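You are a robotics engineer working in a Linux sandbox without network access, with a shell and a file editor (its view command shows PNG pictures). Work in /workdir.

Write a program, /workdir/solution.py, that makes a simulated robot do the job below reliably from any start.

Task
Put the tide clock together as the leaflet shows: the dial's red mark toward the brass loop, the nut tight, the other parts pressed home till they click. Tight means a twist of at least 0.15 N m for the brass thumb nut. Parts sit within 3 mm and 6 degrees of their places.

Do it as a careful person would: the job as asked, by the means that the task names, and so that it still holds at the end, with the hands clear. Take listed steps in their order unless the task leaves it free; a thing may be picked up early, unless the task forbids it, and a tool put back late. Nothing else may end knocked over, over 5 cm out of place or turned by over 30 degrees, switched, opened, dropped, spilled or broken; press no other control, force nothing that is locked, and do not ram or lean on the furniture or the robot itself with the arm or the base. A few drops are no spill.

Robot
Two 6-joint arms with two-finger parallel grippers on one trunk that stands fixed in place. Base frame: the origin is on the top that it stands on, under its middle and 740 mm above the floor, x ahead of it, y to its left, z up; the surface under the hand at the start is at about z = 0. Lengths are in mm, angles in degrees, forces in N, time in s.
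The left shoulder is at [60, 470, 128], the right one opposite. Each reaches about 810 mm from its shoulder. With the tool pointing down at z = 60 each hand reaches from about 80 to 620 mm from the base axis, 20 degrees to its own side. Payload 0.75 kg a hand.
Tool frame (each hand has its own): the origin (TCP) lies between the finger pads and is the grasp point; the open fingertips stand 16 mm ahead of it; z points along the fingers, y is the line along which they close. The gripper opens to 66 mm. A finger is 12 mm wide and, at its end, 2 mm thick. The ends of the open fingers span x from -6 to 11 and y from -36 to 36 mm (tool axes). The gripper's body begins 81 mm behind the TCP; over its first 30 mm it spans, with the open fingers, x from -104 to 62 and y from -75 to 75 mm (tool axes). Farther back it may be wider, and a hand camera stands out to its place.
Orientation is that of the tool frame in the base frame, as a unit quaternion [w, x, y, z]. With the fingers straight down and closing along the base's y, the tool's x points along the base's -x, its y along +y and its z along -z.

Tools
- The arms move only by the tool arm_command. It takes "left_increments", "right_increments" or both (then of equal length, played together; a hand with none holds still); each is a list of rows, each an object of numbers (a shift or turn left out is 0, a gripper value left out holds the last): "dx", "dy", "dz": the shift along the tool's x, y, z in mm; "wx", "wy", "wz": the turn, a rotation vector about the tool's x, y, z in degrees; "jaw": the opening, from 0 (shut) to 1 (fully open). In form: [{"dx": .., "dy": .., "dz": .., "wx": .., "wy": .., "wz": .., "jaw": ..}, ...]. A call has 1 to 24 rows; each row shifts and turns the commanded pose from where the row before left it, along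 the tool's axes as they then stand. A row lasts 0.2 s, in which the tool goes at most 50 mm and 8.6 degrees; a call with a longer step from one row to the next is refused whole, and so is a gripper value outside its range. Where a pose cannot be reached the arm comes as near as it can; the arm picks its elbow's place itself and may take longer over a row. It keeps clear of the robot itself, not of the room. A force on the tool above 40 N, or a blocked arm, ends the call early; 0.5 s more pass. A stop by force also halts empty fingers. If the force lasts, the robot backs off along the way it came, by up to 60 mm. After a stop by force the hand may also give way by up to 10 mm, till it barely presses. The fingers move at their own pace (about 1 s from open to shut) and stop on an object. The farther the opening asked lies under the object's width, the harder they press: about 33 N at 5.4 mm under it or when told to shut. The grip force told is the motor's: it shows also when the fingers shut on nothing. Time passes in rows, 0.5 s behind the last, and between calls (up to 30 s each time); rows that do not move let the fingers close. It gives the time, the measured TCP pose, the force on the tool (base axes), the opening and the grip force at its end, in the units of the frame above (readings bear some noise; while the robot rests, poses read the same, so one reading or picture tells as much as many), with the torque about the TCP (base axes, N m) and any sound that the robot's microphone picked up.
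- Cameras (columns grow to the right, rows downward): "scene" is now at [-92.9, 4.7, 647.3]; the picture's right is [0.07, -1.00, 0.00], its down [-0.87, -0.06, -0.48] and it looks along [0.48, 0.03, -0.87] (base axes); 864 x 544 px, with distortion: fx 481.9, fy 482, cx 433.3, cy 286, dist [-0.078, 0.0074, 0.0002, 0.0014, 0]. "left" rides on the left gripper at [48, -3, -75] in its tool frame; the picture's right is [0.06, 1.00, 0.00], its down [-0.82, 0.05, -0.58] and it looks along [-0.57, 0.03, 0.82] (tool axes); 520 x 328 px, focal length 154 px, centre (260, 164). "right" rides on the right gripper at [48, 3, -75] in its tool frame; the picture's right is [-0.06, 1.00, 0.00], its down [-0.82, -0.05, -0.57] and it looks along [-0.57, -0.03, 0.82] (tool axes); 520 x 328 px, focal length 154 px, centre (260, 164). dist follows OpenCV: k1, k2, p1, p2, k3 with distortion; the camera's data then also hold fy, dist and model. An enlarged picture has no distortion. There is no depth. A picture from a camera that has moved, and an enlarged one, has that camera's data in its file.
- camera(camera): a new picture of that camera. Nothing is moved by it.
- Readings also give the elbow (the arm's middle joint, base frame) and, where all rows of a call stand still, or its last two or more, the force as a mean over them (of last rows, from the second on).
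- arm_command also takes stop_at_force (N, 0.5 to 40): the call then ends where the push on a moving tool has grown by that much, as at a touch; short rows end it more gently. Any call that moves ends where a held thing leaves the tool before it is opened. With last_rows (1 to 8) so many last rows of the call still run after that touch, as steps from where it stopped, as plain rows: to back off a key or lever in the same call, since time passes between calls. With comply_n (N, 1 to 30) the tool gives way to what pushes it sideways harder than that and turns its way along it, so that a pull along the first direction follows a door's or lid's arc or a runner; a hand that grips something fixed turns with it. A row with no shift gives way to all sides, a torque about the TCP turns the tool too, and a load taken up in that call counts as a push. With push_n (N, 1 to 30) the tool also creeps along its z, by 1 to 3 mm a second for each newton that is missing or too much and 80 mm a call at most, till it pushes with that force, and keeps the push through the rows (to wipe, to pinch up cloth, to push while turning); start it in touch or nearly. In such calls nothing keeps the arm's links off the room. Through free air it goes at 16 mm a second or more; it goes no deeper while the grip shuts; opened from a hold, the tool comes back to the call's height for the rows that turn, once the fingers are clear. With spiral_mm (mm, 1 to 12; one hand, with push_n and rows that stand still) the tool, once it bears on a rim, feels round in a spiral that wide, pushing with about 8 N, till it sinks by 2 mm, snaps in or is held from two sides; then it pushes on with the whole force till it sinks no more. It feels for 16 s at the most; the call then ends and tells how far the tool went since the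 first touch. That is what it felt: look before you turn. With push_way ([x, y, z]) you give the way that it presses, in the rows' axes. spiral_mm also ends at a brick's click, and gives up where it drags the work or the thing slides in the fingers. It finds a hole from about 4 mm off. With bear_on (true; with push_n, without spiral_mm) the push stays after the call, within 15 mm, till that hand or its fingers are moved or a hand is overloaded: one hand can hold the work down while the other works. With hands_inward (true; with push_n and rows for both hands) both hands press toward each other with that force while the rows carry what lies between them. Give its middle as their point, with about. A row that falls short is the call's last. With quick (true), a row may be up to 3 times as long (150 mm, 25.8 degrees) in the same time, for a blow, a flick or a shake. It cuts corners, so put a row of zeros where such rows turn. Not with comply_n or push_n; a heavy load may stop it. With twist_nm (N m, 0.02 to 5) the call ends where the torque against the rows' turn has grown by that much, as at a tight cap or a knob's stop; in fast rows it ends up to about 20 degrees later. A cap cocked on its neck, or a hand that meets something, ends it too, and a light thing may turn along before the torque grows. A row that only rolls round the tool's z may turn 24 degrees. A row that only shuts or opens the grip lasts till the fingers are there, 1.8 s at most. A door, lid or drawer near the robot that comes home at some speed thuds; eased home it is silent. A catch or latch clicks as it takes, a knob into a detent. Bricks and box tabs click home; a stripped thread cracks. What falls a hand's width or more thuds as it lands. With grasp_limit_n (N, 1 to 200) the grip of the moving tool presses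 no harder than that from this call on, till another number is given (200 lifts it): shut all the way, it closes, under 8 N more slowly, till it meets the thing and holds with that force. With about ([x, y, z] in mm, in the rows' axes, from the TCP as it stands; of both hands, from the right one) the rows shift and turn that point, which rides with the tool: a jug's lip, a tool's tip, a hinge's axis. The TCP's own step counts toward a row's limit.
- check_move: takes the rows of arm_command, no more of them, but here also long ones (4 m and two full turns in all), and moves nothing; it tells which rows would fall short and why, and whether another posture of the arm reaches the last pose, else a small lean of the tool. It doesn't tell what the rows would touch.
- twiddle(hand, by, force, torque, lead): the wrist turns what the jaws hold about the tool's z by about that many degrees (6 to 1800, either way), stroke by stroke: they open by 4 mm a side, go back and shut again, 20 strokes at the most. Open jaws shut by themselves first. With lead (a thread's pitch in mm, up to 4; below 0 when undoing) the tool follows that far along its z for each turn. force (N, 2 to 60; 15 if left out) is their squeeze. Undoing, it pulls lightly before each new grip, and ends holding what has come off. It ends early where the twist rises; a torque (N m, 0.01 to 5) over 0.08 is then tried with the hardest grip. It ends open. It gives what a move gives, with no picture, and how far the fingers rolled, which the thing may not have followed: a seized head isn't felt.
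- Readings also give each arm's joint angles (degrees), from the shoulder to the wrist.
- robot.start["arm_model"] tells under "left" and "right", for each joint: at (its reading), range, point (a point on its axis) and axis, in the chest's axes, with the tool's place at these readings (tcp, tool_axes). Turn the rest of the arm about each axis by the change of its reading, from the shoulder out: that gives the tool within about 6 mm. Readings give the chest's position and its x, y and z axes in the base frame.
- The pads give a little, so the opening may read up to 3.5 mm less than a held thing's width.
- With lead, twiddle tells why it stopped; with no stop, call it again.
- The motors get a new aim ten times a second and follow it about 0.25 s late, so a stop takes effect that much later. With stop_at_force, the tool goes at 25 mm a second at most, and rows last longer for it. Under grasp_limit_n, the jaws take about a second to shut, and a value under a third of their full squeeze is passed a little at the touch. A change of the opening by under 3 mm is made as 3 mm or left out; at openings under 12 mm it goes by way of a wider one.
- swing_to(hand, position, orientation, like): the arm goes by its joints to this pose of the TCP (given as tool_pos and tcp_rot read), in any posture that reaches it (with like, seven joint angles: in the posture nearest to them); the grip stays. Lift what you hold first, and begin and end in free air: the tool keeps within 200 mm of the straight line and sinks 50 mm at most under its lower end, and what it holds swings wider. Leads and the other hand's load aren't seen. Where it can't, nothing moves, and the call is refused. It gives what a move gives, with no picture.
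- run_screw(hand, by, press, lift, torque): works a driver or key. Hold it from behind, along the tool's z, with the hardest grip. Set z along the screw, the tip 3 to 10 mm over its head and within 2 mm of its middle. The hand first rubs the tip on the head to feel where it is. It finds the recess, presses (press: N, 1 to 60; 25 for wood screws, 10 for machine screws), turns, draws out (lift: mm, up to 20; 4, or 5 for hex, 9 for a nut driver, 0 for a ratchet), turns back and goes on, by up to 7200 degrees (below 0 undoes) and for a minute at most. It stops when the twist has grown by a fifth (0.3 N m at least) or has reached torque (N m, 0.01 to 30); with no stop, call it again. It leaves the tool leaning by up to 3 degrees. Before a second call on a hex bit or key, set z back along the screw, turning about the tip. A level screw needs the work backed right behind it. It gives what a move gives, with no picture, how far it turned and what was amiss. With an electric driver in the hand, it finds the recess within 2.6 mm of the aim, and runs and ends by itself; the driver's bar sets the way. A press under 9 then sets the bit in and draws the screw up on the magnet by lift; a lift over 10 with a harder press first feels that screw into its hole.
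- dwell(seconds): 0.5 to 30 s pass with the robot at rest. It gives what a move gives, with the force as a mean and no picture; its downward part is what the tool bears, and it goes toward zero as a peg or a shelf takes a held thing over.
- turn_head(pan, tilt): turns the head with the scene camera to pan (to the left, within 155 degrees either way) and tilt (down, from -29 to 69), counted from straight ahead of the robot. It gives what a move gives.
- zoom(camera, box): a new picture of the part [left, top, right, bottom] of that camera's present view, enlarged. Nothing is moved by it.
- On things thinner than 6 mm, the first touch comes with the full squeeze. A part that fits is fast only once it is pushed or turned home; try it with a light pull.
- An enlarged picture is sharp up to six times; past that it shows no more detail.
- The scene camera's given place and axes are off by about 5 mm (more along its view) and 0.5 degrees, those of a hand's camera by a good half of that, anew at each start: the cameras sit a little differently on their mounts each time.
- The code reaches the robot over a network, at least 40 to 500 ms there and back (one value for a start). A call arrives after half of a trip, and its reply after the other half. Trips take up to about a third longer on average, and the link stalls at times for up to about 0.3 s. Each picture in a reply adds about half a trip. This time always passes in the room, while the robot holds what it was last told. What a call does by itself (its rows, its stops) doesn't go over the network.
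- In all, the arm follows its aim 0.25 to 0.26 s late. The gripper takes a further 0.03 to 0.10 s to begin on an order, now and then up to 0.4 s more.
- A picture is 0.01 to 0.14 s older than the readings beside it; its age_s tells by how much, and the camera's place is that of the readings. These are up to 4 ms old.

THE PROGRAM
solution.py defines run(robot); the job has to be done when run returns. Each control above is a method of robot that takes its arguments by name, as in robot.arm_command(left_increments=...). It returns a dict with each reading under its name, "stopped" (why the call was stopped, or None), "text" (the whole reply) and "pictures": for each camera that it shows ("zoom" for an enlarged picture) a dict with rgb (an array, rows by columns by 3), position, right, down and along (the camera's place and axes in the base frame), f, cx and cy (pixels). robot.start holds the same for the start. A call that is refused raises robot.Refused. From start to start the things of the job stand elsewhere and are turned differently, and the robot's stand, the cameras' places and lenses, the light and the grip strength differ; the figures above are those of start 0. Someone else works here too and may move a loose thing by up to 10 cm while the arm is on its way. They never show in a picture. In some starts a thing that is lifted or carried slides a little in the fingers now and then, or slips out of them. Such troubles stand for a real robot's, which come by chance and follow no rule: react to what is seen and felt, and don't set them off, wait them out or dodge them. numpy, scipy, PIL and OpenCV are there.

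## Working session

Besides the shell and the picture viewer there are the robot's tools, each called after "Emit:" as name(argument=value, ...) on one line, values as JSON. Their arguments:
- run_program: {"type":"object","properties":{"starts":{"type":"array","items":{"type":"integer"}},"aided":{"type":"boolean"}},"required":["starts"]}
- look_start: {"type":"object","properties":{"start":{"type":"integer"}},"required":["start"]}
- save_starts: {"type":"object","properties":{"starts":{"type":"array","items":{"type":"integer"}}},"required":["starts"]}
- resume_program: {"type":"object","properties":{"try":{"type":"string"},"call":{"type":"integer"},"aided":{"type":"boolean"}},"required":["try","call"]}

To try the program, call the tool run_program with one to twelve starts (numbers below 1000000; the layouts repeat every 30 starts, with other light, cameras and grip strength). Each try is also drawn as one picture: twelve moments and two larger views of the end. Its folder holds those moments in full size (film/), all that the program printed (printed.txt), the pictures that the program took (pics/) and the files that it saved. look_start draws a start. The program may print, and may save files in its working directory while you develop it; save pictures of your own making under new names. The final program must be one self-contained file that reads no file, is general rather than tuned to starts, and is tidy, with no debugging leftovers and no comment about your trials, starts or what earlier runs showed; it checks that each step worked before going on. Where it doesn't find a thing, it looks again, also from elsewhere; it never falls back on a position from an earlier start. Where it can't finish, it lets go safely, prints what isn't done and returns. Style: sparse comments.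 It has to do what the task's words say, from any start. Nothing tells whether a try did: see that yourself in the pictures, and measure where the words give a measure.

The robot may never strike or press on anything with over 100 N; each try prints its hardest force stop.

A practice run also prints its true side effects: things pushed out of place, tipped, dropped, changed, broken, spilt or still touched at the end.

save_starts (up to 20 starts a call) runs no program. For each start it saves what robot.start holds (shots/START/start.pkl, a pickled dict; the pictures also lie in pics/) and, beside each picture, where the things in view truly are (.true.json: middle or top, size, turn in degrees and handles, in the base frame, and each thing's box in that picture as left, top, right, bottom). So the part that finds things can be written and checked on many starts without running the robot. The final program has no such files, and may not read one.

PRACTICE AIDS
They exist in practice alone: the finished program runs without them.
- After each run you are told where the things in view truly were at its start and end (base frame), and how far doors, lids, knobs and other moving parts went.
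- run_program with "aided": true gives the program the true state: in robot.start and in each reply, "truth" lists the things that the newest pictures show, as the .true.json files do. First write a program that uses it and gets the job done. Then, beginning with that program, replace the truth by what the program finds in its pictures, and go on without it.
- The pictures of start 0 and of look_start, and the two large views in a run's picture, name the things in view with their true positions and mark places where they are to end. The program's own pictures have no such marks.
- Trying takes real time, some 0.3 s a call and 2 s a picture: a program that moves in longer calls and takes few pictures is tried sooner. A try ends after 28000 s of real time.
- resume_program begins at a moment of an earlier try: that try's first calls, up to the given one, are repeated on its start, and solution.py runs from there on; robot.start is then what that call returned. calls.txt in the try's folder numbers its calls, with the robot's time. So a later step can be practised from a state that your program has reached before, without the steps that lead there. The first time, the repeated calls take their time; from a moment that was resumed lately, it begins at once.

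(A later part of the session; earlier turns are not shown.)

```bash
cd /workdir && cat src/a_geom.py src/b_shape.py src/c_parts.py src/d_view.py
```

```text
"""Puts the tide clock together: cell, movement, dial, nut, hand, rim."""
from collections import namedtuple
from itertools import product

import cv2
import numpy as np
from scipy.optimize import linprog
from scipy.spatial.transform import Rotation

X, Y, Z = np.eye(3)


def rot(v):
    return cv2.Rodrigues(np.asarray(v, float))[0]


def rotvec(R):
    return Rotation.from_matrix(R).as_rotvec()


def frame(p=(0, 0, 0), R=None, yaw=0.0):
    T = np.eye(4)
    T[:3, :3] = rot(Z * np.radians(yaw)) if R is None else R
    T[:3, 3] = p
    return T


def inv(T):
    return frame(-T[:3, :3].T @ T[:3, 3], T[:3, :3].T)


def apply(T, P):
    return np.asarray(P, float) @ T[:3, :3].T + T[:3, 3]


def nudged(T, d):
    """T shifted by d[:3] and turned by d[3:] about its own origin, in base axes."""
    return frame(T[:3, 3] + d[:3], rot(d[3:]) @ T[:3, :3])


def offset(A, B):
    """The nudge that takes B to A."""
    return np.r_[A[:3, 3] - B[:3, 3], rotvec(A[:3, :3] @ B[:3, :3].T)]


def down(p, yaw):
    """The tool at p with its fingers straight down."""
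    return frame(p, yaw=yaw) @ np.diag([-1.0, 1, -1, 1])


def raised(T, dz):
    return frame(T[:3, 3] + Z * dz, T[:3, :3])


def yaw_of(T):
    return np.degrees(np.arctan2(T[1, 0] - T[0, 1], T[0, 0] + T[1, 1]))


def tilt_of(T):
    return np.degrees(np.arccos(np.clip(T[2, 2], -1, 1)))


def wrap(angle, period=360.0):
    return (angle + period / 2) % period - period / 2


def unit(v):
    return v / np.maximum(np.linalg.norm(v, axis=-1, keepdims=True), 1e-12)


def sigmas(x=0.0, y=0.0, z=0.0, rx=0.0, ry=0.0, rz=0.0):
    return np.r_[x, y, z, np.radians([rx, ry, rz])]


def spread(xy, z, tilt, yaw):
    return sigmas(xy, xy, z, tilt, tilt, yaw)


# ---------------------------------------------------------------- edge models

# What the inner side of an edge looks like beside its outer side.
DARK, LIGHT, RED, BLUE, GOLD, WARM, ANY = range(7)


class Shape:
    """Edge samples and upright solids of a part, in the part's own frame."""

    def __init__(self):
        self.rows, self.rods, self.blocks, self.tubes = [], [], [], []
        self.table = None

    def add(self, P, along, out, n1, n2, kind, drawn):
        P = np.atleast_2d(P)
        cols = [np.broadcast_to(v, P.shape) for v in (P, along, out, n1, n2)]
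        self.rows.append(np.hstack(cols + [np.tile([kind, drawn], (len(P), 1))]))
        self.table = None

    def line(self, a, b, out, kind, n, faces=None):
        a, b = np.array(a, float), np.array(b, float)
        s = (np.arange(n)[:, None] + 1.0) / (n + 1)
        self.add(a + s * (b - a), unit(b - a), out, *(faces or (Z, Z)), kind, faces is None)

    def polygon(self, corners, z, kind, n):
        """A flat outline, counter-clockwise."""
        for a, b in zip(corners, corners[1:] + corners[:1]):
            self.line((*a, z), (*b, z), unit(np.array([b[1] - a[1], a[0] - b[0], 0.0])), kind, n)

    def circle(self, r, centre, kind, n, side=1, face=1, drawn=False, axis=Z):
        """A cylinder's rim: side -1 for a bore, face -1 for its lower end."""
        a = (np.arange(n)[:, None] + 0.5) * 2 * np.pi / n
        u = np.roll(axis, 1)
        radial = np.cos(a) * u + np.sin(a) * np.cross(axis, u)
        out = side * radial + (0 if drawn else face * axis)
        self.add(centre + r * radial, np.cross(axis, radial), out, face * axis, side * radial, kind, drawn)

    def rod(self, r, a, b, kind, n):
        self.rods.append((r, np.array(a, float), np.array(b, float), kind, n))

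    def block(self, lo, hi, kind=None, n=(3, 3, 1)):
        lo, hi = np.minimum(lo, hi), np.maximum(lo, hi)
        self.blocks.append((lo, hi))
        if kind is None:
            return
        for i in range(3):
            j, k = (i + 1) % 3, (i + 2) % 3
            for sj in (-1, 1):
                for sk in (-1, 1):
                    a = lo.astype(float)
                    a[j], a[k] = (hi if sj > 0 else lo)[j], (hi if sk > 0 else lo)[k]
                    b = a.copy()
                    b[i] = hi[i]
                    faces = sj * np.eye(3)[j], sk * np.eye(3)[k]
                    self.line(a, b, faces[0] + faces[1], kind, n[i], faces)

    def tube(self, r_in, r_out, z0, z1):
        self.tubes.append((r_in, r_out, z0, z1))

    def top(self, P):
        """The height of the solids over each point, or -inf."""
        xy, r = P[:, :2], np.hypot(P[:, 0], P[:, 1])
        return np.max([np.where(((xy > lo[:2]) & (xy < hi[:2])).all(1), hi[2], -np.inf) for lo, hi in self.blocks]
                      + [np.where((r >= r_in) & (r < r_out), z1, -np.inf) for r_in, r_out, _, z1 in self.tubes], axis=0)

    def hides(self, P, eye, margin=0.0):
        ray, grow = unit(eye - P), np.array([margin, margin, 0])
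        ray[ray == 0] = 1e-9
        hidden = np.zeros(len(P), bool)

        def crossing(lo, hi):
            a, b = (lo - grow - P) / ray, (hi + grow - P) / ray
            return np.minimum(a, b).max(1).clip(0.6), np.maximum(a, b).min(1)

        for lo, hi in self.blocks:
            hidden |= np.less(*crossing(lo, hi))
        for r_in, r_out, z0, z1 in self.tubes:
            near, far = crossing((-r_out, -r_out, z0), (r_out, r_out, z1))
            r = np.linalg.norm(P[:, :2] + np.linspace(near, far, 3 + int((z1 - z0) / 1.5))[..., None] * ray[:, :2], axis=-1)
            hidden |= (near < far) & ((r > r_in - margin - (r_in == 0)) & (r < r_out + margin)).any(0)
        return hidden

    def samples(self, eye):
        """Points, tangents, outward directions, kinds, and which of them show from eye."""
        if self.table is None:
            self.table = np.vstack(self.rows)
        rows = [self.table]
        for r, a, b, kind, n in self.rods:
            axis = unit(b - a)
            to_eye = eye - a - axis * ((eye - a) @ axis)
            c = min(r / np.linalg.norm(to_eye), 1.0)
            for side in (-1, 1):
                out = c * unit(to_eye) + side * np.sqrt(1 - c * c) * np.cross(axis, unit(to_eye))
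                P = a + (np.arange(n)[:, None] + 1.0) / (n + 1) * (b - a) + r * out
                rows.append(np.hstack([P, np.tile(np.r_[axis, out, to_eye, to_eye, kind, 1], (n, 1))]))
        t = np.vstack(rows)
        P, sight = t[:, :3], eye - t[:, :3]
        f1, f2 = (t[:, 9:12] * sight).sum(1) > 0, (t[:, 12:15] * sight).sum(1) > 0
        shows = np.where(t[:, 16] > 0, f1, f1 != f2) & ~self.hides(P, eye, -0.25)
        return P, t[:, 3:6], t[:, 6:9], t[:, 15].astype(int), shows



# ---------------------------------------------------------------- the kit's outlines
# Each frame lies under the part's axis, the cell's on it. The loop, the red mark and the
# hand's tip lie toward +y, the cell's gold end toward +x.

SIDES = (-1, 1)


def case_shape(bare=True):
    s = Shape()
    s.tube(0, 74.4, 10.4, 11.4)
    s.tube(74.4, 85, 0, 36)
    s.tube(74.4, 79, 36, 41)
    s.circle(85, Z * 36, WARM, 90)
    s.circle(85, Z * 4, WARM, 90, face=-1)
    for r, side, n in ((15.8, 1, 28), (8.9, -1, 16)):
        s.circle(r, np.array([0, 99, 32.8]), GOLD, n, side)
        s.circle(r, np.array([0, 99, 28.2]), GOLD, n, side, -1)
    if not bare:
        return s
    s.circle(74.4, Z * 41, LIGHT, 90, side=-1, drawn=True)
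    s.block((-26, 43, 11.4), (26, 58, 12.6))
    for a in SIDES:
        for b in SIDES:
            s.block((a * 27.7, b * 16.2, 11.4), (a * 30.9, b * 30.9, 17.6), DARK, (1, 5, 1))
            s.block((a * 16.2, b * 27.7, 11.4), (a * 30.9, b * 30.9, 17.6), DARK, (5, 1, 1))
            s.block((a * 15.1, 50.5 + b * 7.5, 11.4), (a * 20.9, 50.5 + b * 10.3, 17.2), DARK, (2, 1, 1))
        s.block((a * 26.3, 43.5, 11.4), (a * 29.3, 57.5, 23))
        s.polygon([(a * 38 + u * 6.1, 47.5 + v * 6.1) for u, v in ((-1, -1), (1, -1), (1, 1), (-1, 1))], 11.4, BLUE, 4)
        for z, face in ((12.6, Z), (11.4, -Z)):
            s.line((-14, 50.5 + a * 7.5, z), (14, 50.5 + a * 7.5, z), a * Y + face, DARK, 8, (face, a * Y))
    return s


def cell_shape():
    s, axis = Shape(), np.zeros(3)
    s.block((-25, -5, -5), (23.6, 5, 5))
    s.rod(6.8, axis - X * 25, axis + X * 8.9, BLUE, 16)
    s.rod(6.8, axis + X * 8.9, axis + X * 23.6, GOLD, 7)
    s.circle(6.8, axis - X * 25, BLUE, 24, face=-1, axis=X)
    s.circle(6.8, axis + X * 23.6, GOLD, 24, axis=X)
    a = np.linspace(0, 2 * np.pi, 24, endpoint=False)[:, None]
    radial = np.cos(a) * Y + np.sin(a) * Z
    s.add(axis + X * 8.9 + 6.8 * radial, np.cross(X, radial), X, radial, radial, BLUE, True)
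    return s


def movement_shape():
    s = Shape()
    s.block((-26.75, -26.75, 0.2), (26.75, 26.75, 16.9), DARK, (16, 16, 4))
    s.tube(0, 3.9, 17, 37.3)
    s.tube(0, 2, 37.3, 46)
    s.rod(3.9, Z * 17, Z * 37.3, GOLD, 8)
    s.circle(3.9, Z * 17, GOLD, 14, face=-1)
    s.circle(3.9, Z * 37.3, GOLD, 14)
    s.rod(2, Z * 39, Z * 45.6, ANY, 3)
    return s


def dial_shape():
    s = Shape()
    s.tube(0, 73, 0, 3.2)
    s.tube(0, 11.8, 3.2, 12)
    s.circle(70.8, Z * 3.2, DARK, 72, drawn=True)
    s.circle(69.7, Z * 3.2, DARK, 72, side=-1, drawn=True)
    s.polygon([(-11.65, 45.1), (11.65, 45.1), (0, 69.7)], 3.2, RED, 10)
    s.circle(11.8, Z * 12, GOLD, 32)
    s.circle(11.8, Z * 3.2, GOLD, 32, face=-1)
    s.rod(11.8, Z * 3.2, Z * 12, GOLD, 2)
    s.circle(4.35, Z * 12, ANY, 16, side=-1, drawn=True)
    return s


def nut_shape():
    s = Shape()
    s.tube(0, 13.5, 0, 7.5)
    s.circle(13.5, Z * 7.5, ANY, 72)
    s.circle(13.5, Z * 0, ANY, 72, face=-1)
    s.rod(13.5, Z * 0, Z * 8, ANY, 2)
    s.circle(4.3, Z * 8, ANY, 28, side=-1, drawn=True)
    s.circle(4.3, Z * -0.5, ANY, 28, side=-1, face=-1, drawn=True)
    return s


def hand_shape():
    s = Shape()
    s.tube(0, 7.4, 0, 11.4)
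    s.block((-3, -20, 0.2), (3, 28, 1.3))
    s.circle(7.4, Z * 11.4, RED, 28)
    s.circle(7.4, Z * 0, RED, 28, face=-1)
    s.rod(7.4, Z * 0, Z * 11.4, RED, 3)
    edges = [((-5.2, -20), (5.2, -20), -Y, 6), ((-0.6, 58.2), (0.6, 58.2), Y, 2)]
    for a in SIDES:
        edges += [((a * 4.1, 8), (a * 1.4, 58.2), a * X, 22), ((a * 3.5, -8), (a * 5.2, -20), a * X, 6)]
    for (p, q, out, n), (z, face) in product(edges, ((1.3, Z), (0.2, -Z))):
        s.line((*p, z), (*q, z), out + face, RED, n, (face, out))
    return s


def rim_shape():
    s = Shape()
    s.tube(76, 84, 7, 15)
    s.circle(86, Z * 16, BLUE, 90)
    s.circle(85.85, Z * 0, BLUE, 90, face=-1)
    s.circle(75.9, Z * 18, BLUE, 90, side=-1)
    s.circle(73.9, Z * 5.8, BLUE, 90, side=-1, face=-1)
    return s


def finger_shape(opening):
    """The outline of both fingers as the hand's camera sees it, in the tool frame."""
    s = Shape()
    for a in SIDES:
        tip, inner, back, top, heel = ((x, a * (opening / 2 + y), z) for x, y, z in (
            (8.28, 2.1, 15.84), (8.28, 0, 15.84), (-1.57, 0, 15.74), (14.44, 15.7, -15), (-12, 2.7, -15)))
        for p, q, out, n in ((tip, top, X + Z, 14), (tip, inner, X + Z, 2),
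                             (inner, back, Z - a * Y, 10), (back, heel, -X - a * Y, 14)):
            s.line(p, q, out, DARK, n, (-Z, Z))
    return s


def finger_hulls(opening):
    lower = [(9.5, -0.7, 16.5), (9.5, 3, 16.5), (-3, -0.7, 16.5), (15.5, 17, -14), (-14, 2, -15),
             (-26, 5, -50), (20, 32, -40), (-26, 32, -50)]
    upper = [(23, 2, -25), (23, 32, -25), (23, 2, -62), (23, 32, -62), (-20, 4, -50), (-20, 32, -50)]
    return [(np.array(P) + Y * opening / 2) * (1, a, 1) for a in SIDES for P in (lower, upper)]

# ---------------------------------------------------------------- pictures

CHANNELS = np.array([[-1.1, -0.3, 0.5], [1 / 3, 1 / 3, 1 / 3], [1, -0.5, -0.5],
                     [-1, 0, 1], [0.3, 0.7, -1], [1, 0, -1]], np.float32)


def camera_pose(pic):
    R = np.array([pic["right"], pic["down"], pic["along"]], float).T
    return frame(pic["position"], Rotation.from_matrix(R).as_matrix())


class View:
    """A picture, with the best known pose of its camera and what stands in the way."""

    def __init__(self, pic, T=None):
        self.rgb = np.asarray(pic["rgb"], np.float32)
        self.h, self.w = self.rgb.shape[:2]
        self.f = np.array([pic["f"], pic.get("fy", pic["f"])])
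        self.centre = np.array([pic["cx"], pic["cy"]]) - 0.5
        self.dist = pic.get("dist")
        self.T = camera_pose(pic) if T is None else T
        self.mask = np.zeros((self.h, self.w), np.uint8)
        self.smooth = cv2.GaussianBlur(self.rgb, (0, 0), 0.7)

    def project(self, P):
        C = apply(inv(self.T), P)
        xy = C[..., :2] / np.maximum(C[..., 2:], 1e-3)
        if self.dist is not None:
            k1, k2, p1, p2 = self.dist[:4]
            x, y = np.clip(xy[..., 0], -2, 2), np.clip(xy[..., 1], -2, 2)
            r2 = x * x + y * y
            g = 1 + k1 * r2 + k2 * r2 * r2
            xy = np.stack([x * g + 2 * p1 * x * y + p2 * (r2 + 2 * x * x),
                           y * g + 2 * p2 * x * y + p1 * (r2 + 2 * y * y)], -1)
        return xy * self.f + self.centre

    def scale(self, p):
        """Pixels per mm at p."""
        return self.f[0] / max(apply(inv(self.T), p)[2], 20.0)

    def free(self, uv, border=3):
        u, v = np.round(uv).astype(int).T
        inside = (u >= border) & (u < self.w - border) & (v >= border) & (v < self.h - border)
        return inside & (self.mask[v.clip(0, self.h - 1), u.clip(0, self.w - 1)] == 0)

    def blank(self, P):
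        """Leaves out the convex hull of the points P."""
        uv = self.project(P).clip(-20000, 20000)
        cv2.fillConvexPoly(self.mask, cv2.convexHull(np.round(uv).astype(np.int32)), 1)

    def outline(self, shape, T, others=()):
        """The visible samples of a shape at T: base points, pixels, outward normals, kinds."""
        eye = self.T[:3, 3]
        P, along, out, kind, shows = shape.samples(apply(inv(T), eye))
        P, along, out = apply(T, P), along @ T[:3, :3].T, out @ T[:3, :3].T
        for other, To in others:
            shows &= ~other.hides(apply(inv(To), P), apply(inv(To), eye), 1.0)
        uv = self.project(P)
        normal = unit(self.project(P + 0.1 * along) - uv)[:, ::-1] * [1, -1]
        normal *= np.where(((self.project(P + 0.1 * out) - uv) * normal).sum(1) < 0, -1, 1)[:, None]
        keep = shows & self.free(uv)
        return P[keep], uv[keep], normal[keep], kind[keep]

    def edges(self, uv, normal, kind, radius):
        """For each sample, the distance along its normal to the best edge, and that edge's worth."""
        s = np.arange(-np.ceil(radius) - 3, np.ceil(radius) + 3.1, 0.5)
        line = uv[:, None] + s[None, :, None] * normal[:, None]
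        tangent = (normal[:, ::-1] * [1, -1])[:, None]
        rgb = sum(cv2.remap(self.smooth, (line + k * tangent).astype(np.float32), None,
                            cv2.INTER_LINEAR, borderMode=cv2.BORDER_REPLICATE) for k in (-1.5, 0, 1.5)) / 3
        lg = np.log(rgb + 14)
        step = lg[:, :-6] - lg[:, 6:]
        signed = np.einsum("nsc,nc->ns", step, CHANNELS[np.minimum(kind, WARM)])
        strength = np.where((kind == ANY)[:, None], 0.7 * np.linalg.norm(step, axis=2), signed)
        slope = np.linalg.norm(rgb[:, 2:-4] - rgb[:, 4:-2], axis=2)
        s = s[3:-3]
        mid = slope[:, 1:-1]
        peak = (mid >= slope[:, :-2]) & (mid > slope[:, 2:])
        worth = np.tanh(np.maximum(strength[:, 1:-1] - 0.04, 0) / 0.3) * peak
        i = np.argmax(worth * np.exp(-0.7 * (s[1:-1] / radius) ** 2), axis=1)
        n = np.arange(len(uv))
        a, b, c = slope[n, i], slope[n, i + 1], slope[n, i + 2]
        fine = np.clip(0.5 * (a - c) / np.minimum(a - 2 * b + c, -1e-6), -0.5, 0.5)
        return s[i + 1] + 0.5 * fine, worth[n, i]

    def jacobian(self, P, normal, origin):
        """Pixels along the normals for a nudge of the points P about origin."""
        uv = self.project(P)
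        g = np.stack([((self.project(P + 0.05 * e) - uv) * normal).sum(1) / 0.05 for e in np.eye(3)], 1)
        return np.hstack([g, np.cross(P - origin, g)])


class Fit:
    """What pictures say about a pose: rows @ (nudge of T) = values, each with unit noise."""

    def __init__(self, T, rows=np.zeros((0, 6)), values=(), kinds=(), misses=()):
        self.T, self.rows, self.values, self.kinds = T, rows, np.array(values), np.array(kinds)
        self.met = np.abs(misses) < 3
        self.support = self.met.mean() if len(misses) else 0.0
        self.merit = np.sum(1 / (1 + np.square(misses) / 4) - 0.3)

    def share(self, kind, unseen=0.0):
        """The support among the edges of one kind, or unseen if too few of them show."""
        met = self.met[self.kinds == kind]
        return met.mean() if len(met) > 5 else unseen


def search(view, shape, starts, reach, others=()):
    """Slides the outline of each start over the picture to where it matches; gives the poses, the best first."""
    px = view.scale(starts[0][:3, 3])
    k = min(1.0, 0.9 / px, 45 / (reach * px))
    small = cv2.resize(view.rgb, None, fx=k, fy=k, interpolation=cv2.INTER_AREA)
    lg = np.log(cv2.GaussianBlur(small, (0, 0), 0.9) + 14)
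    n = int(np.ceil(reach * px * k))
    gx, gy = (np.pad(cv2.Sobel(lg, cv2.CV_32F, *d) * 0.4, ((n, n + 1), (n, n + 1), (0, 0))) for d in ((1, 0), (0, 1)))
    matches = [(-np.inf, starts[len(starts) // 2])]
    for T in starts:
        _, uv, normal, kind = view.outline(shape, T, others)
        if len(uv) < 8:
            continue
        pick = np.unique(np.linspace(0, len(uv) - 1, 160).astype(int))
        total = np.zeros((2 * n + 1, 2 * n + 1), np.float32)
        for (u, v), (nu, nv), kd in zip(np.round((uv[pick] + 0.5) * k - 0.5).astype(int),
                                        normal[pick].astype(np.float32), kind[pick]):
            box = np.s_[v:v + 2 * n + 1, u:u + 2 * n + 1]
            g = -nu * gx[box] - nv * gy[box]
            total += np.tanh((0.5 * np.sqrt((g * g).sum(2)) if kd == ANY else g @ CHANNELS[kd]) / 0.3)
        v, u = np.unravel_index(np.argmax(total), total.shape)
        middle = T[:3, 3].copy()
        aim = view.project(middle) + (np.array([u, v]) - n) / k
        for _ in range(3):
            here = view.project(middle)
            J = np.stack([view.project(middle + e) - here for e in (X, Y)], 1)
            middle[:2] += np.linalg.lstsq(J, aim - here, rcond=None)[0]
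        matches.append(((total[v, u] / len(pick) - 0.15) * len(uv), frame(middle, T[:3, :3])))
    return [T for _, T in sorted(matches, key=lambda match: -match[0])]


def fit(view, shape, T, prior, cov, others=(), radii=(3, 2, 1.4, 1, 0.6)):
    """Draws a shape onto the edges in the view, starting at T; cov says how well prior is known.

    The first unknown is how far blur has swollen the outline, the other six are the nudge.
    """
    stiff = np.eye(7)
    stiff[1:, 1:] = np.linalg.inv(cov + np.diag(spread(0.01, 0.01, 0.01, 0.01) ** 2))
    for radius in radii:
        P, uv, normal, kind = view.outline(shape, T, others)
        if len(P) < 8:
            return Fit(T)
        px = view.scale(T[:3, 3])
        r, noise = max(radius * px, 2.0), np.hypot(0.35, 0.07 * px)
        d, worth = view.edges(uv, normal, kind, r)
        J, d = np.c_[np.ones(len(P)), view.jacobian(P, normal, T[:3, 3]) / noise], d / noise
        step = np.zeros(7)
        for width in (0.6, 0.45, 0.3, 0.3):
            w = min(0.5, 40 / len(d)) * worth / (1 + ((d - J @ step) / max(width * r / noise, 1.5)) ** 2) ** 2
            step = np.linalg.solve(J.T @ (w[:, None] * J) + stiff, J.T @ (w * d) + stiff @ np.r_[0, offset(prior, T)])
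        T = nudged(T, step[1:])
    left = d - J @ step
    Q, R = np.linalg.qr(np.vstack([np.sqrt(w)[:, None] * J, stiff[0]]))
    values = Q.T @ np.r_[np.sqrt(w) * left, -step[0]]
    return Fit(T, R[1:, 1:], values[1:], kind, np.where(worth > 0.15, left, np.inf))
```

```bash
cd /workdir && cat src/d_wmap.py src/e_belief.py src/f_arm.py
```

```text
class Map:
    """A view laid flat on the table: its colours beside the table's, and the room between things."""
    CELL, LEVEL = 2.5, 6.0
    CORNER, SIZE = np.array([-60.0, -480.0]), (272, 456)
    REACH = (0, -420), (580, 580)

    def __init__(self, view):
        self.eye = view.T[:3, 3]
        self.xy = self.CORNER + self.CELL * np.stack(np.indices(self.SIZE), -1)
        points = np.concatenate([self.xy, np.full((*self.SIZE, 1), self.LEVEL)], -1)
        uv = view.project(points).clip(-5000, 5000).astype(np.float32)
        self.seen = view.free(uv.reshape(-1, 2)).reshape(self.SIZE) & (apply(inv(view.T), points)[..., 2] > 20)
        rgb = cv2.remap(view.smooth, uv, None, cv2.INTER_LINEAR)
        lg = np.log(rgb + 8)
        middle = self.seen & (np.abs(self.xy - (240, 50)) < (200, 400)).all(-1)
        lg -= np.median(lg[middle], axis=0) if middle.any() else 0
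        r, g, b = np.moveaxis(lg, -1, 0)
        light, tint = lg.mean(-1), lg.std(-1)
        slope = np.hypot(cv2.Sobel(light, cv2.CV_32F, 1, 0), cv2.Sobel(light, cv2.CV_32F, 0, 1)) / 8
        self.colours = {name: np.clip(v, 0, 1) * self.seen for name, v in dict(
            blue=(b - r - 0.2) / 0.2, warm=(r - b - 0.25) / 0.2, dark=(-light - 0.45) / 0.3,
            red=np.minimum(r - g - 0.3, r + b - 2 * g - 0.1) / 0.2,
            brass=np.maximum((r - b - 0.25) / 0.2, (rgb[..., :2].min(-1) - 235) / 10),
            edge=np.maximum(b - r - 0.2, r - b - 0.25) / 0.2,
            odd=np.maximum.reduce([(tint - 0.07) / 0.05, (slope - 0.05) / 0.04, (-light - 0.7) / 0.2])).items()}

    def cells(self, P):
        """The cells in which the points P show."""
        flat = self.eye + (P - self.eye) * (self.eye[2] - self.LEVEL) / (self.eye[2] - P[..., 2:])
        return np.round((flat[..., :2] - self.CORNER) / self.CELL).astype(np.int32).clip(0, np.subtract(self.SIZE, 1))

    def point(self, xy, z):
        """The point at height z that shows at xy."""
        return self.eye + (np.r_[xy, self.LEVEL] - self.eye) * (self.eye[2] - z) / (self.eye[2] - self.LEVEL)

    def cover(self, P):
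        """The cells that the convex hull of the points P hides, with a small border."""
        mask = np.zeros(self.SIZE, np.uint8)
        cv2.fillConvexPoly(mask, cv2.convexHull(self.cells(P)[:, ::-1].copy()), 1)
        return cv2.dilate(mask, np.ones((7, 7), np.uint8)) > 0

    def ring(self, colour, r_in, r_out):
        n = int(r_out / self.CELL) + 1
        r = self.CELL * np.hypot(*np.mgrid[-n:n + 1, -n:n + 1])
        kernel = ((r >= r_in) & (r <= r_out)).astype(np.float32)
        return cv2.filter2D(self.colours[colour], -1, kernel / kernel.sum(), borderType=cv2.BORDER_CONSTANT)

    def candidates(self, rings, taken=()):
        """The places that best match rings of (colour, r_in, r_out, share); a share below 0 speaks against."""
        score = ((self.xy > self.REACH[0]) & (self.xy < self.REACH[1])).all(-1).astype(np.float32)
        for colour, r_in, r_out, share in rings:
            amount = np.minimum(self.ring(colour, r_in, r_out) / abs(share), 1)
            score *= amount if share > 0 else 1 - amount
        for P in taken:
            score[self.cover(P)] *= 0.25
        score, places = cv2.GaussianBlur(score, (0, 0), 1.2), []
        while len(places) < 5 and score.max() > 0.08:
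            places.append(self.xy[np.unravel_index(np.argmax(score), self.SIZE)])
            score[np.linalg.norm(self.xy - places[-1], axis=-1) < max(25, 0.6 * rings[0][2])] = 0
        return places

    def room(self, own=None):
        """For each cell, the distance to the nearest thing other than the one with the points own."""
        free = self.seen & (self.colours["odd"] < 0.5)
        if own is not None:
            free |= self.cover(own)
        return cv2.distanceTransform(free.astype(np.uint8), cv2.DIST_L2, 5) * self.CELL


# ---------------------------------------------------------------- what is where

def about(p, origin):
    """Turns a nudge about p into the same nudge about origin."""
    M = np.eye(6)
    M[:3, 3:] = np.cross(np.eye(3), origin - p).T
    return M


class Belief:
    """One Kalman filter for the arms' errors, the cameras' places and the parts' poses."""

    def __init__(self):
        self.P, self.members = np.zeros((0, 0)), []

    def enrol(self, member, n):
        self.members.append(member)
        self.P = np.pad(self.P, (0, n))
        return slice(len(self.P) - n, len(self.P))

    def loosen(self, slot, sigma, keep=1.0):
        self.P[slot] *= keep
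        self.P[:, slot] *= keep
        self.P[slot, slot] += np.diag(np.square(sigma))

    def between(self, body, camera):
        origin = body.T[:3, 3]
        return body.jacobian(origin) - camera.jacobian(origin)

    def doubt(self, body, camera):
        H = self.between(body, camera)
        return H @ self.P @ H.T

    def weigh(self, body, camera, found):
        A = found.rows
        H, y = A @ self.between(body, camera), found.values + A @ offset(found.T, body.T)
        S = H @ self.P @ H.T + np.eye(len(A)) + (A * spread(0.1, 0.2, 0.08, 0.08) ** 2) @ A.T
        return H, y, np.linalg.inv(S)

    def surprise(self, body, camera, found):
        _, y, W = self.weigh(body, camera, found)
        return y @ W @ y

    def learn(self, body, camera, found):
        H, y, W = self.weigh(body, camera, found)
        gain = self.P @ H.T @ W
        self.P -= gain @ H @ self.P
        self.P = (self.P + self.P.T) / 2
        change = gain @ y
        for member in self.members:
            member.correct(change[member.slot])


class Body:
    """A part or a camera. It rides on its parent, if it has one."""

    def __init__(self, belief, T, sigma, parent=None):
        self.belief, self.slot = belief, belief.enrol(self, 6)
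        self.put(T, sigma, parent)

    def put(self, local, sigma, parent=None):
        self.local, self.parent = local, parent
        self.belief.loosen(self.slot, sigma, keep=0.0)

    def correct(self, d):
        self.local = nudged(self.local, d)

    def shake(self, sigma, pivot=None):
        """Allows that it has moved on its parent, turning about pivot or about its own origin."""
        M = np.eye(6) if pivot is None else about(pivot, self.local[:3, 3])
        self.belief.P[self.slot, self.slot] += (M * np.square(sigma)) @ M.T

    @property
    def T(self):
        return self.parent.T @ self.local if self.parent else self.local

    def jacobian(self, origin):
        J = self.parent.jacobian(origin) if self.parent else np.zeros((6, len(self.belief.P)))
        R = self.parent.T[:3, :3] if self.parent else np.eye(3)
        J[:, self.slot] = about(self.T[:3, 3], origin) @ np.kron(np.eye(2), R)
        return J


# ---------------------------------------------------------------- arms

class Trouble(Exception):
    """A step did not work, and may be tried again."""


class Failure(Exception):
    """The job can't be finished."""


class Link:
    """The robot's controls. Every reply brings the arms up to date, and its clicks are counted."""

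    def __init__(self, robot):
        self.robot, self.start, self.arms, self.clicks = robot, robot.start, [], 0

    def __call__(self, control, **arguments):
        try:
            reply = getattr(self.robot, control)(**arguments)
        except self.robot.Refused as refusal:
            raise Trouble(f"{control} was refused: {refusal}")
        sounds = " ".join(line for line in reply["text"].split("\n") if line.startswith("heard"))
        self.clicks += "snap" in sounds or "click" in sounds
        for arm in self.arms:
            if arm.side + "_tool_pos" in reply:
                arm.read(reply)
        return reply


class Chain:
    """The kinematics of one arm."""
    JOINTS = [0, 1, 3, 4, 5, 6]

    def __init__(self, start, side):
        model, chest = start["arm_model"][side], np.array(start["chest position"])
        self.at, self.range = (np.radians(np.array(model[k], float)[self.JOINTS]) for k in ("at", "range"))
        self.points = np.array(model["point"])[self.JOINTS] + chest
        self.axes = unit(np.array(model["axis"], float)[self.JOINTS])
        self.tool = frame(model["tcp"] + chest, Rotation.from_matrix(np.transpose(model["tool_axes"])).as_matrix())

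    def forward(self, q):
        """The tool's pose and its nudge for a turn of each joint."""
        T, axes, points = np.eye(4), [], []
        for axis, point, angle in zip(self.axes, self.points, q - self.at):
            axes.append(T[:3, :3] @ axis)
            points.append(apply(T, point))
            R = rot(axis * angle)
            T = T @ frame(point - R @ point, R)
        T = T @ self.tool
        return T, np.hstack([np.cross(axes, T[:3, 3] - points), axes]).T

    def margin(self, q):
        return min((q - self.range[:, 0]).min(), (self.range[:, 1] - q).min())

    def inverse(self, goal, q):
        """The joint angles for goal that lie nearest to q, or None."""
        for _ in range(40):
            T, J = self.forward(q)
            step = np.linalg.lstsq(J, offset(goal, T), rcond=None)[0]
            q = q + step * min(1.0, 0.3 / max(np.abs(step).max(), 1e-9))
            if np.abs(step).max() < 1e-6:
                return q
        return None


class Arm:
    """Knows where the tool truly is, and moves it with allowance for the joints' friction."""
    PLAY = np.radians([0.22, 0.63, 0.37, 0.2, 0.2, 0.35])
    FINE = np.radians([0.04, 0.11, 0.15, 0.11, 0.15, 0.11])
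    THRIFT = np.array([1.2, 0.8, 3.5, 0.6, 1.0, 1.5]) / np.radians(1)
    STIFFNESS = np.array([3.0, 4.1, 4.1, 0.8, 1.3, 0.5]) * 1000 / np.radians(1)
    STRAY = spread(0.35, 0.3, 0.12, 0.1)
    SPAN = 598.0
    JAW = 66.0

    def __init__(self, link, belief, side):
        self.link, self.belief, self.side = link, belief, side
        self.chain = Chain(link.start, side)
        self.shoulder = frame(self.chain.points[1])
        self.sense = np.sign(self.chain.axes[5] @ self.chain.tool[:3, 2])
        # Errors of the joints' zeros, of the shoulder's pose, and what strays with the posture.
        self.errors, self.slot = np.zeros(18), belief.enrol(self, 18)
        belief.loosen(self.slot, np.r_[np.radians([0.8, 0.6, 0.6, 2.5, 2, 2.5]), spread(5, 2, 0.3, 0.01), self.STRAY])
        self.q, self.lag, self.checked = self.chain.at, np.zeros(6), {}
        self.read(link.start)
        self.aim = self.q
        link.arms.append(self)

    def correct(self, d):
        self.errors += d

    def stand(self):
        return nudged(self.shoulder, self.errors[6:12]) @ inv(self.shoulder)

    def jacobian(self, origin):
        J, T = np.zeros((6, len(self.belief.P))), self.T
        Jq = self.chain.forward(self.q + self.errors[:6])[1]
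        tool = about(T[:3, 3], origin)
        J[:, self.slot] = np.hstack([tool @ Jq, about(self.shoulder[:3, 3], origin), tool])
        return J

    @property
    def T(self):
        return nudged(self.stand() @ self.chain.forward(self.q + self.errors[:6])[0], self.errors[12:])

    @property
    def twist(self):
        """How far the last joint has rolled the tool about its z."""
        return self.sense * np.degrees(self.q[5])

    @property
    def roll_torque(self):
        return -self.torque @ self.told[:3, 2]

    def hover(self, p, twist=0.0):
        """The pose at p with the fingers straight down and that twist."""
        way = np.subtract(p, self.shoulder[:3, 3])
        return down(p, np.degrees(np.arctan2(way[1], way[0])) - twist)

    def span(self, T):
        return np.linalg.norm(apply(T, (0, 0, -200)) - self.shoulder[:3, 3])

    def within_reach(self, T):
        """T, drawn toward the shoulder as far as need be."""
        way = unit((self.shoulder[:3, 3] - T[:3, 3]) * (1, 1, 0))
        poses = (frame(T[:3, 3] + d * way, T[:3, :3]) for d in range(0, 400, 4))
        return next((pose for pose in poses if self.joints(pose) is not None), T)

    def hulls(self):
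        """Clouds of points round the gripper's body and the links."""
        cube = np.array([(x, y, z) for x in SIDES for y in SIDES for z in SIDES])
        wrist, shoulder = apply(self.T, (0, 0, -200)), self.shoulder[:3, 3]
        body = apply(self.T, cube * (83, 75, 35) + (-21, 0, -110))
        return [body] + [np.vstack([a + 36 * cube, b + 36 * cube])
                         for a, b in ((body.mean(0), wrist), (wrist, self.elbow), (self.elbow, shoulder))]

    def joints(self, goal):
        """The readings at which the tool is truly at goal, or None if it can't get there."""
        goal = inv(self.stand()) @ nudged(goal, -self.errors[12:])
        if self.span(goal) > self.SPAN:
            return None
        wrist = apply(goal, (0, 0, -200)) - self.shoulder[:3, 3]
        q = np.array([self.chain.axes[0, 2] * np.arctan2(wrist[1], wrist[0]), 0.3, 1.3, 0, np.pi - 1.6, 0])
        T, J = self.chain.forward(q)
        q[5] = offset(goal, T)[3:] @ J[3:, 5]
        q = self.chain.inverse(goal, q)
        if q is None:
            return None
        q = wrap(q - self.errors[:6], 2 * np.pi)
        return q if self.chain.margin(q) > np.radians(2) else None

    def read(self, reply):
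        w, x, y, z = reply[self.side + "_tcp_rot"]
        self.told = frame(reply[self.side + "_tool_pos"], Rotation.from_quat([x, y, z, w]).as_matrix())
        self.opening = reply[self.side + "_grip_width"]
        self.force, self.torque = np.array(reply[self.side + "_force"]), np.array(reply[self.side + "_ft_torque"])
        self.elbow = np.array(reply[self.side + "_elbow"])
        self.follow(self.told, np.radians(reply[self.side + "_joint angles"])[Chain.JOINTS])

    def follow(self, told, guess):
        q = self.chain.inverse(told, guess)
        q = guess if q is None else q
        keep = np.exp(-np.linalg.norm(q - self.q) / 0.6)
        self.errors[12:] *= keep
        self.belief.loosen(slice(self.slot.stop - 6, self.slot.stop), self.STRAY * np.sqrt(1 - keep ** 2), keep)
        self.q = q

    def send(self, rows):
        """Plays rows. Where they aren't played in full, the aim is taken anew from the readings."""
        for i in range(0, len(rows), 24):
            try:
                reply = self.link("arm_command", **{self.side + "_increments": rows[i:i + 24]})
                if "out of reach" in reply["text"] and not reply["stopped"]:
                    raise Trouble(f"the {self.side} arm has fallen short")
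            except Trouble:
                self.aim = self.q - self.lag
                raise
            if reply["stopped"]:
                self.aim = self.q
                raise Trouble(reply["stopped"])

    def clears(self, goal):
        """Whether the tool can come down to goal without meeting the robot's own body."""
        key, above, there = tuple(np.round(goal, 1).flat), self.joints(raised(goal, 60)), self.joints(goal)
        if key not in self.checked and above is not None and there is not None:
            rows = self.rows([self.chain.forward(q)[0] for q in (*np.linspace(self.aim, above, 4)[1:], there)])[0]
            self.checked[key] = "short" not in self.link("check_move", **{self.side + "_increments": rows})["text"]
        return self.checked.get(key, False)

    def rows(self, path):
        """Rows along a list of commanded poses, rounded as the robot rounds them."""
        T, rows = self.chain.forward(self.aim)[0], []
        for goal in path:
            step = inv(T) @ goal
            shift, turn = np.round(step[:3, 3], 1), np.round(np.degrees(rotvec(step[:3, :3])), 2)
            rows.append(row(*shift, *turn))
            T = T @ frame(shift, rot(np.radians(turn)))
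        return rows, T

    def path(self, start, wish, pace):
        """Poses from the joint angles start on, in an arc round the shoulder."""
        hub = self.shoulder[:3, 3]
        a, b = (self.chain.forward(q)[0][:3, 3] - hub for q in (start, start + wish))
        turn = np.degrees(np.abs(wish[[1, 2, 4]].sum()) + np.abs(wish[[0, 3, 5]]).sum())
        n = int(np.ceil(max(1.2 * np.linalg.norm(b - a) / pace, turn / 8, 1)))
        ends = np.array([(np.hypot(*p[:2]), np.arctan2(p[1], p[0]), p[2]) for p in (a, b)])
        poses = []
        for s in np.linspace(0, 1, n + 1):
            r, angle, z = (1 - s) * ends[0] + s * ends[1]
            poses.append(frame(hub + (r * np.cos(angle), r * np.sin(angle), z), self.chain.forward(start + s * wish)[0][:3, :3]))
        return poses

    def glide(self, wish, pace=35.0, load=0.0):
        """Turns the joints by wish, first through their dead bands; load is a push downward on top of that."""
        before = self.q
        start = self.q - self.lag + self.PLAY * np.tanh(wish / self.FINE)
        start -= self.chain.forward(self.q)[1][2] * load / self.STIFFNESS
        path = self.path(start, wish, pace)
        rows, end = self.rows(path)
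        self.aim = start + wish + np.linalg.lstsq(self.chain.forward(start + wish)[1], offset(end, path[-1]), rcond=None)[0]
        self.send(rows + [row()])
        if not load and self.force[2] < 4:
            way = np.sign(wish) * ((self.q - before) * np.sign(wish) > np.radians(0.08)) * (np.abs(wish) > self.FINE)
            off = np.clip(self.q - self.aim, -0.05, 0.05)
            self.lag += 0.8 * (np.where(way, off + way * self.PLAY, np.clip(self.lag, off - self.PLAY, off + self.PLAY)) - self.lag)

    def go(self, goal, pace=35.0):
        q = self.joints(goal)
        if q is None:
            raise Trouble(f"the {self.side} arm can't reach its goal")
        self.glide(q - self.q, pace)

    def jaws(self, opening):
        self.send([dict(jaw=float(np.clip(opening / self.JAW, 0, 1)))])

    def roll(self, angle):
        """Turns the tool about its z alone."""
        n = int(np.ceil(abs(angle) / 24)) or 1
        each = round(angle / n, 2)
        self.aim = self.aim + np.radians(n * each) * self.sense * np.eye(6)[5]
        self.send([row(wz=each)] * n)

    def step(self, goal, tip=np.eye(4), load=0.0):
        """One small move that brings tip, a pose that rides on the tool, toward goal."""
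        here = self.T @ tip
        miss = offset(goal, here)
        far = np.linalg.norm(miss[3:]) > np.radians(1.5) or np.linalg.norm(miss[:3]) > 5
        scale = spread(0.5, 1.0, 0.5 if far else 1.5, 0.5)
        A = about(self.T[:3, 3], here[:3, 3]) @ self.chain.forward(self.q)[1] / scale[:, None]
        thrift = np.diag((self.THRIFT * (0.2 if far else 1)) ** 2)
        self.glide(np.linalg.solve(A.T @ A + thrift, A.T @ (miss / scale)), 10.0, load)

    def settle(self, goal, tip=np.eye(4), within=0.5, height=1.2):
        """Steps until tip is at goal; says False if it doesn't get there or comes to bear on something."""
        blocked = 0
        for n in range(16):
            miss = offset(goal, self.T @ tip)
            if np.hypot(*miss[:2]) < within + 0.03 * n and abs(miss[2]) < height and np.linalg.norm(miss[3:]) < np.radians(1.5):
                return True
            blocked = blocked + 1 if self.force[2] > 5 and miss[2] < -height else 0
            if blocked == 3:
                break
            self.step(goal, tip)
        return False


def row(dx=0.0, dy=0.0, dz=0.0, wx=0.0, wy=0.0, wz=0.0):
    return dict(dx=float(dx), dy=float(dy), dz=float(dz), wx=float(wx), wy=float(wy), wz=float(wz))
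```

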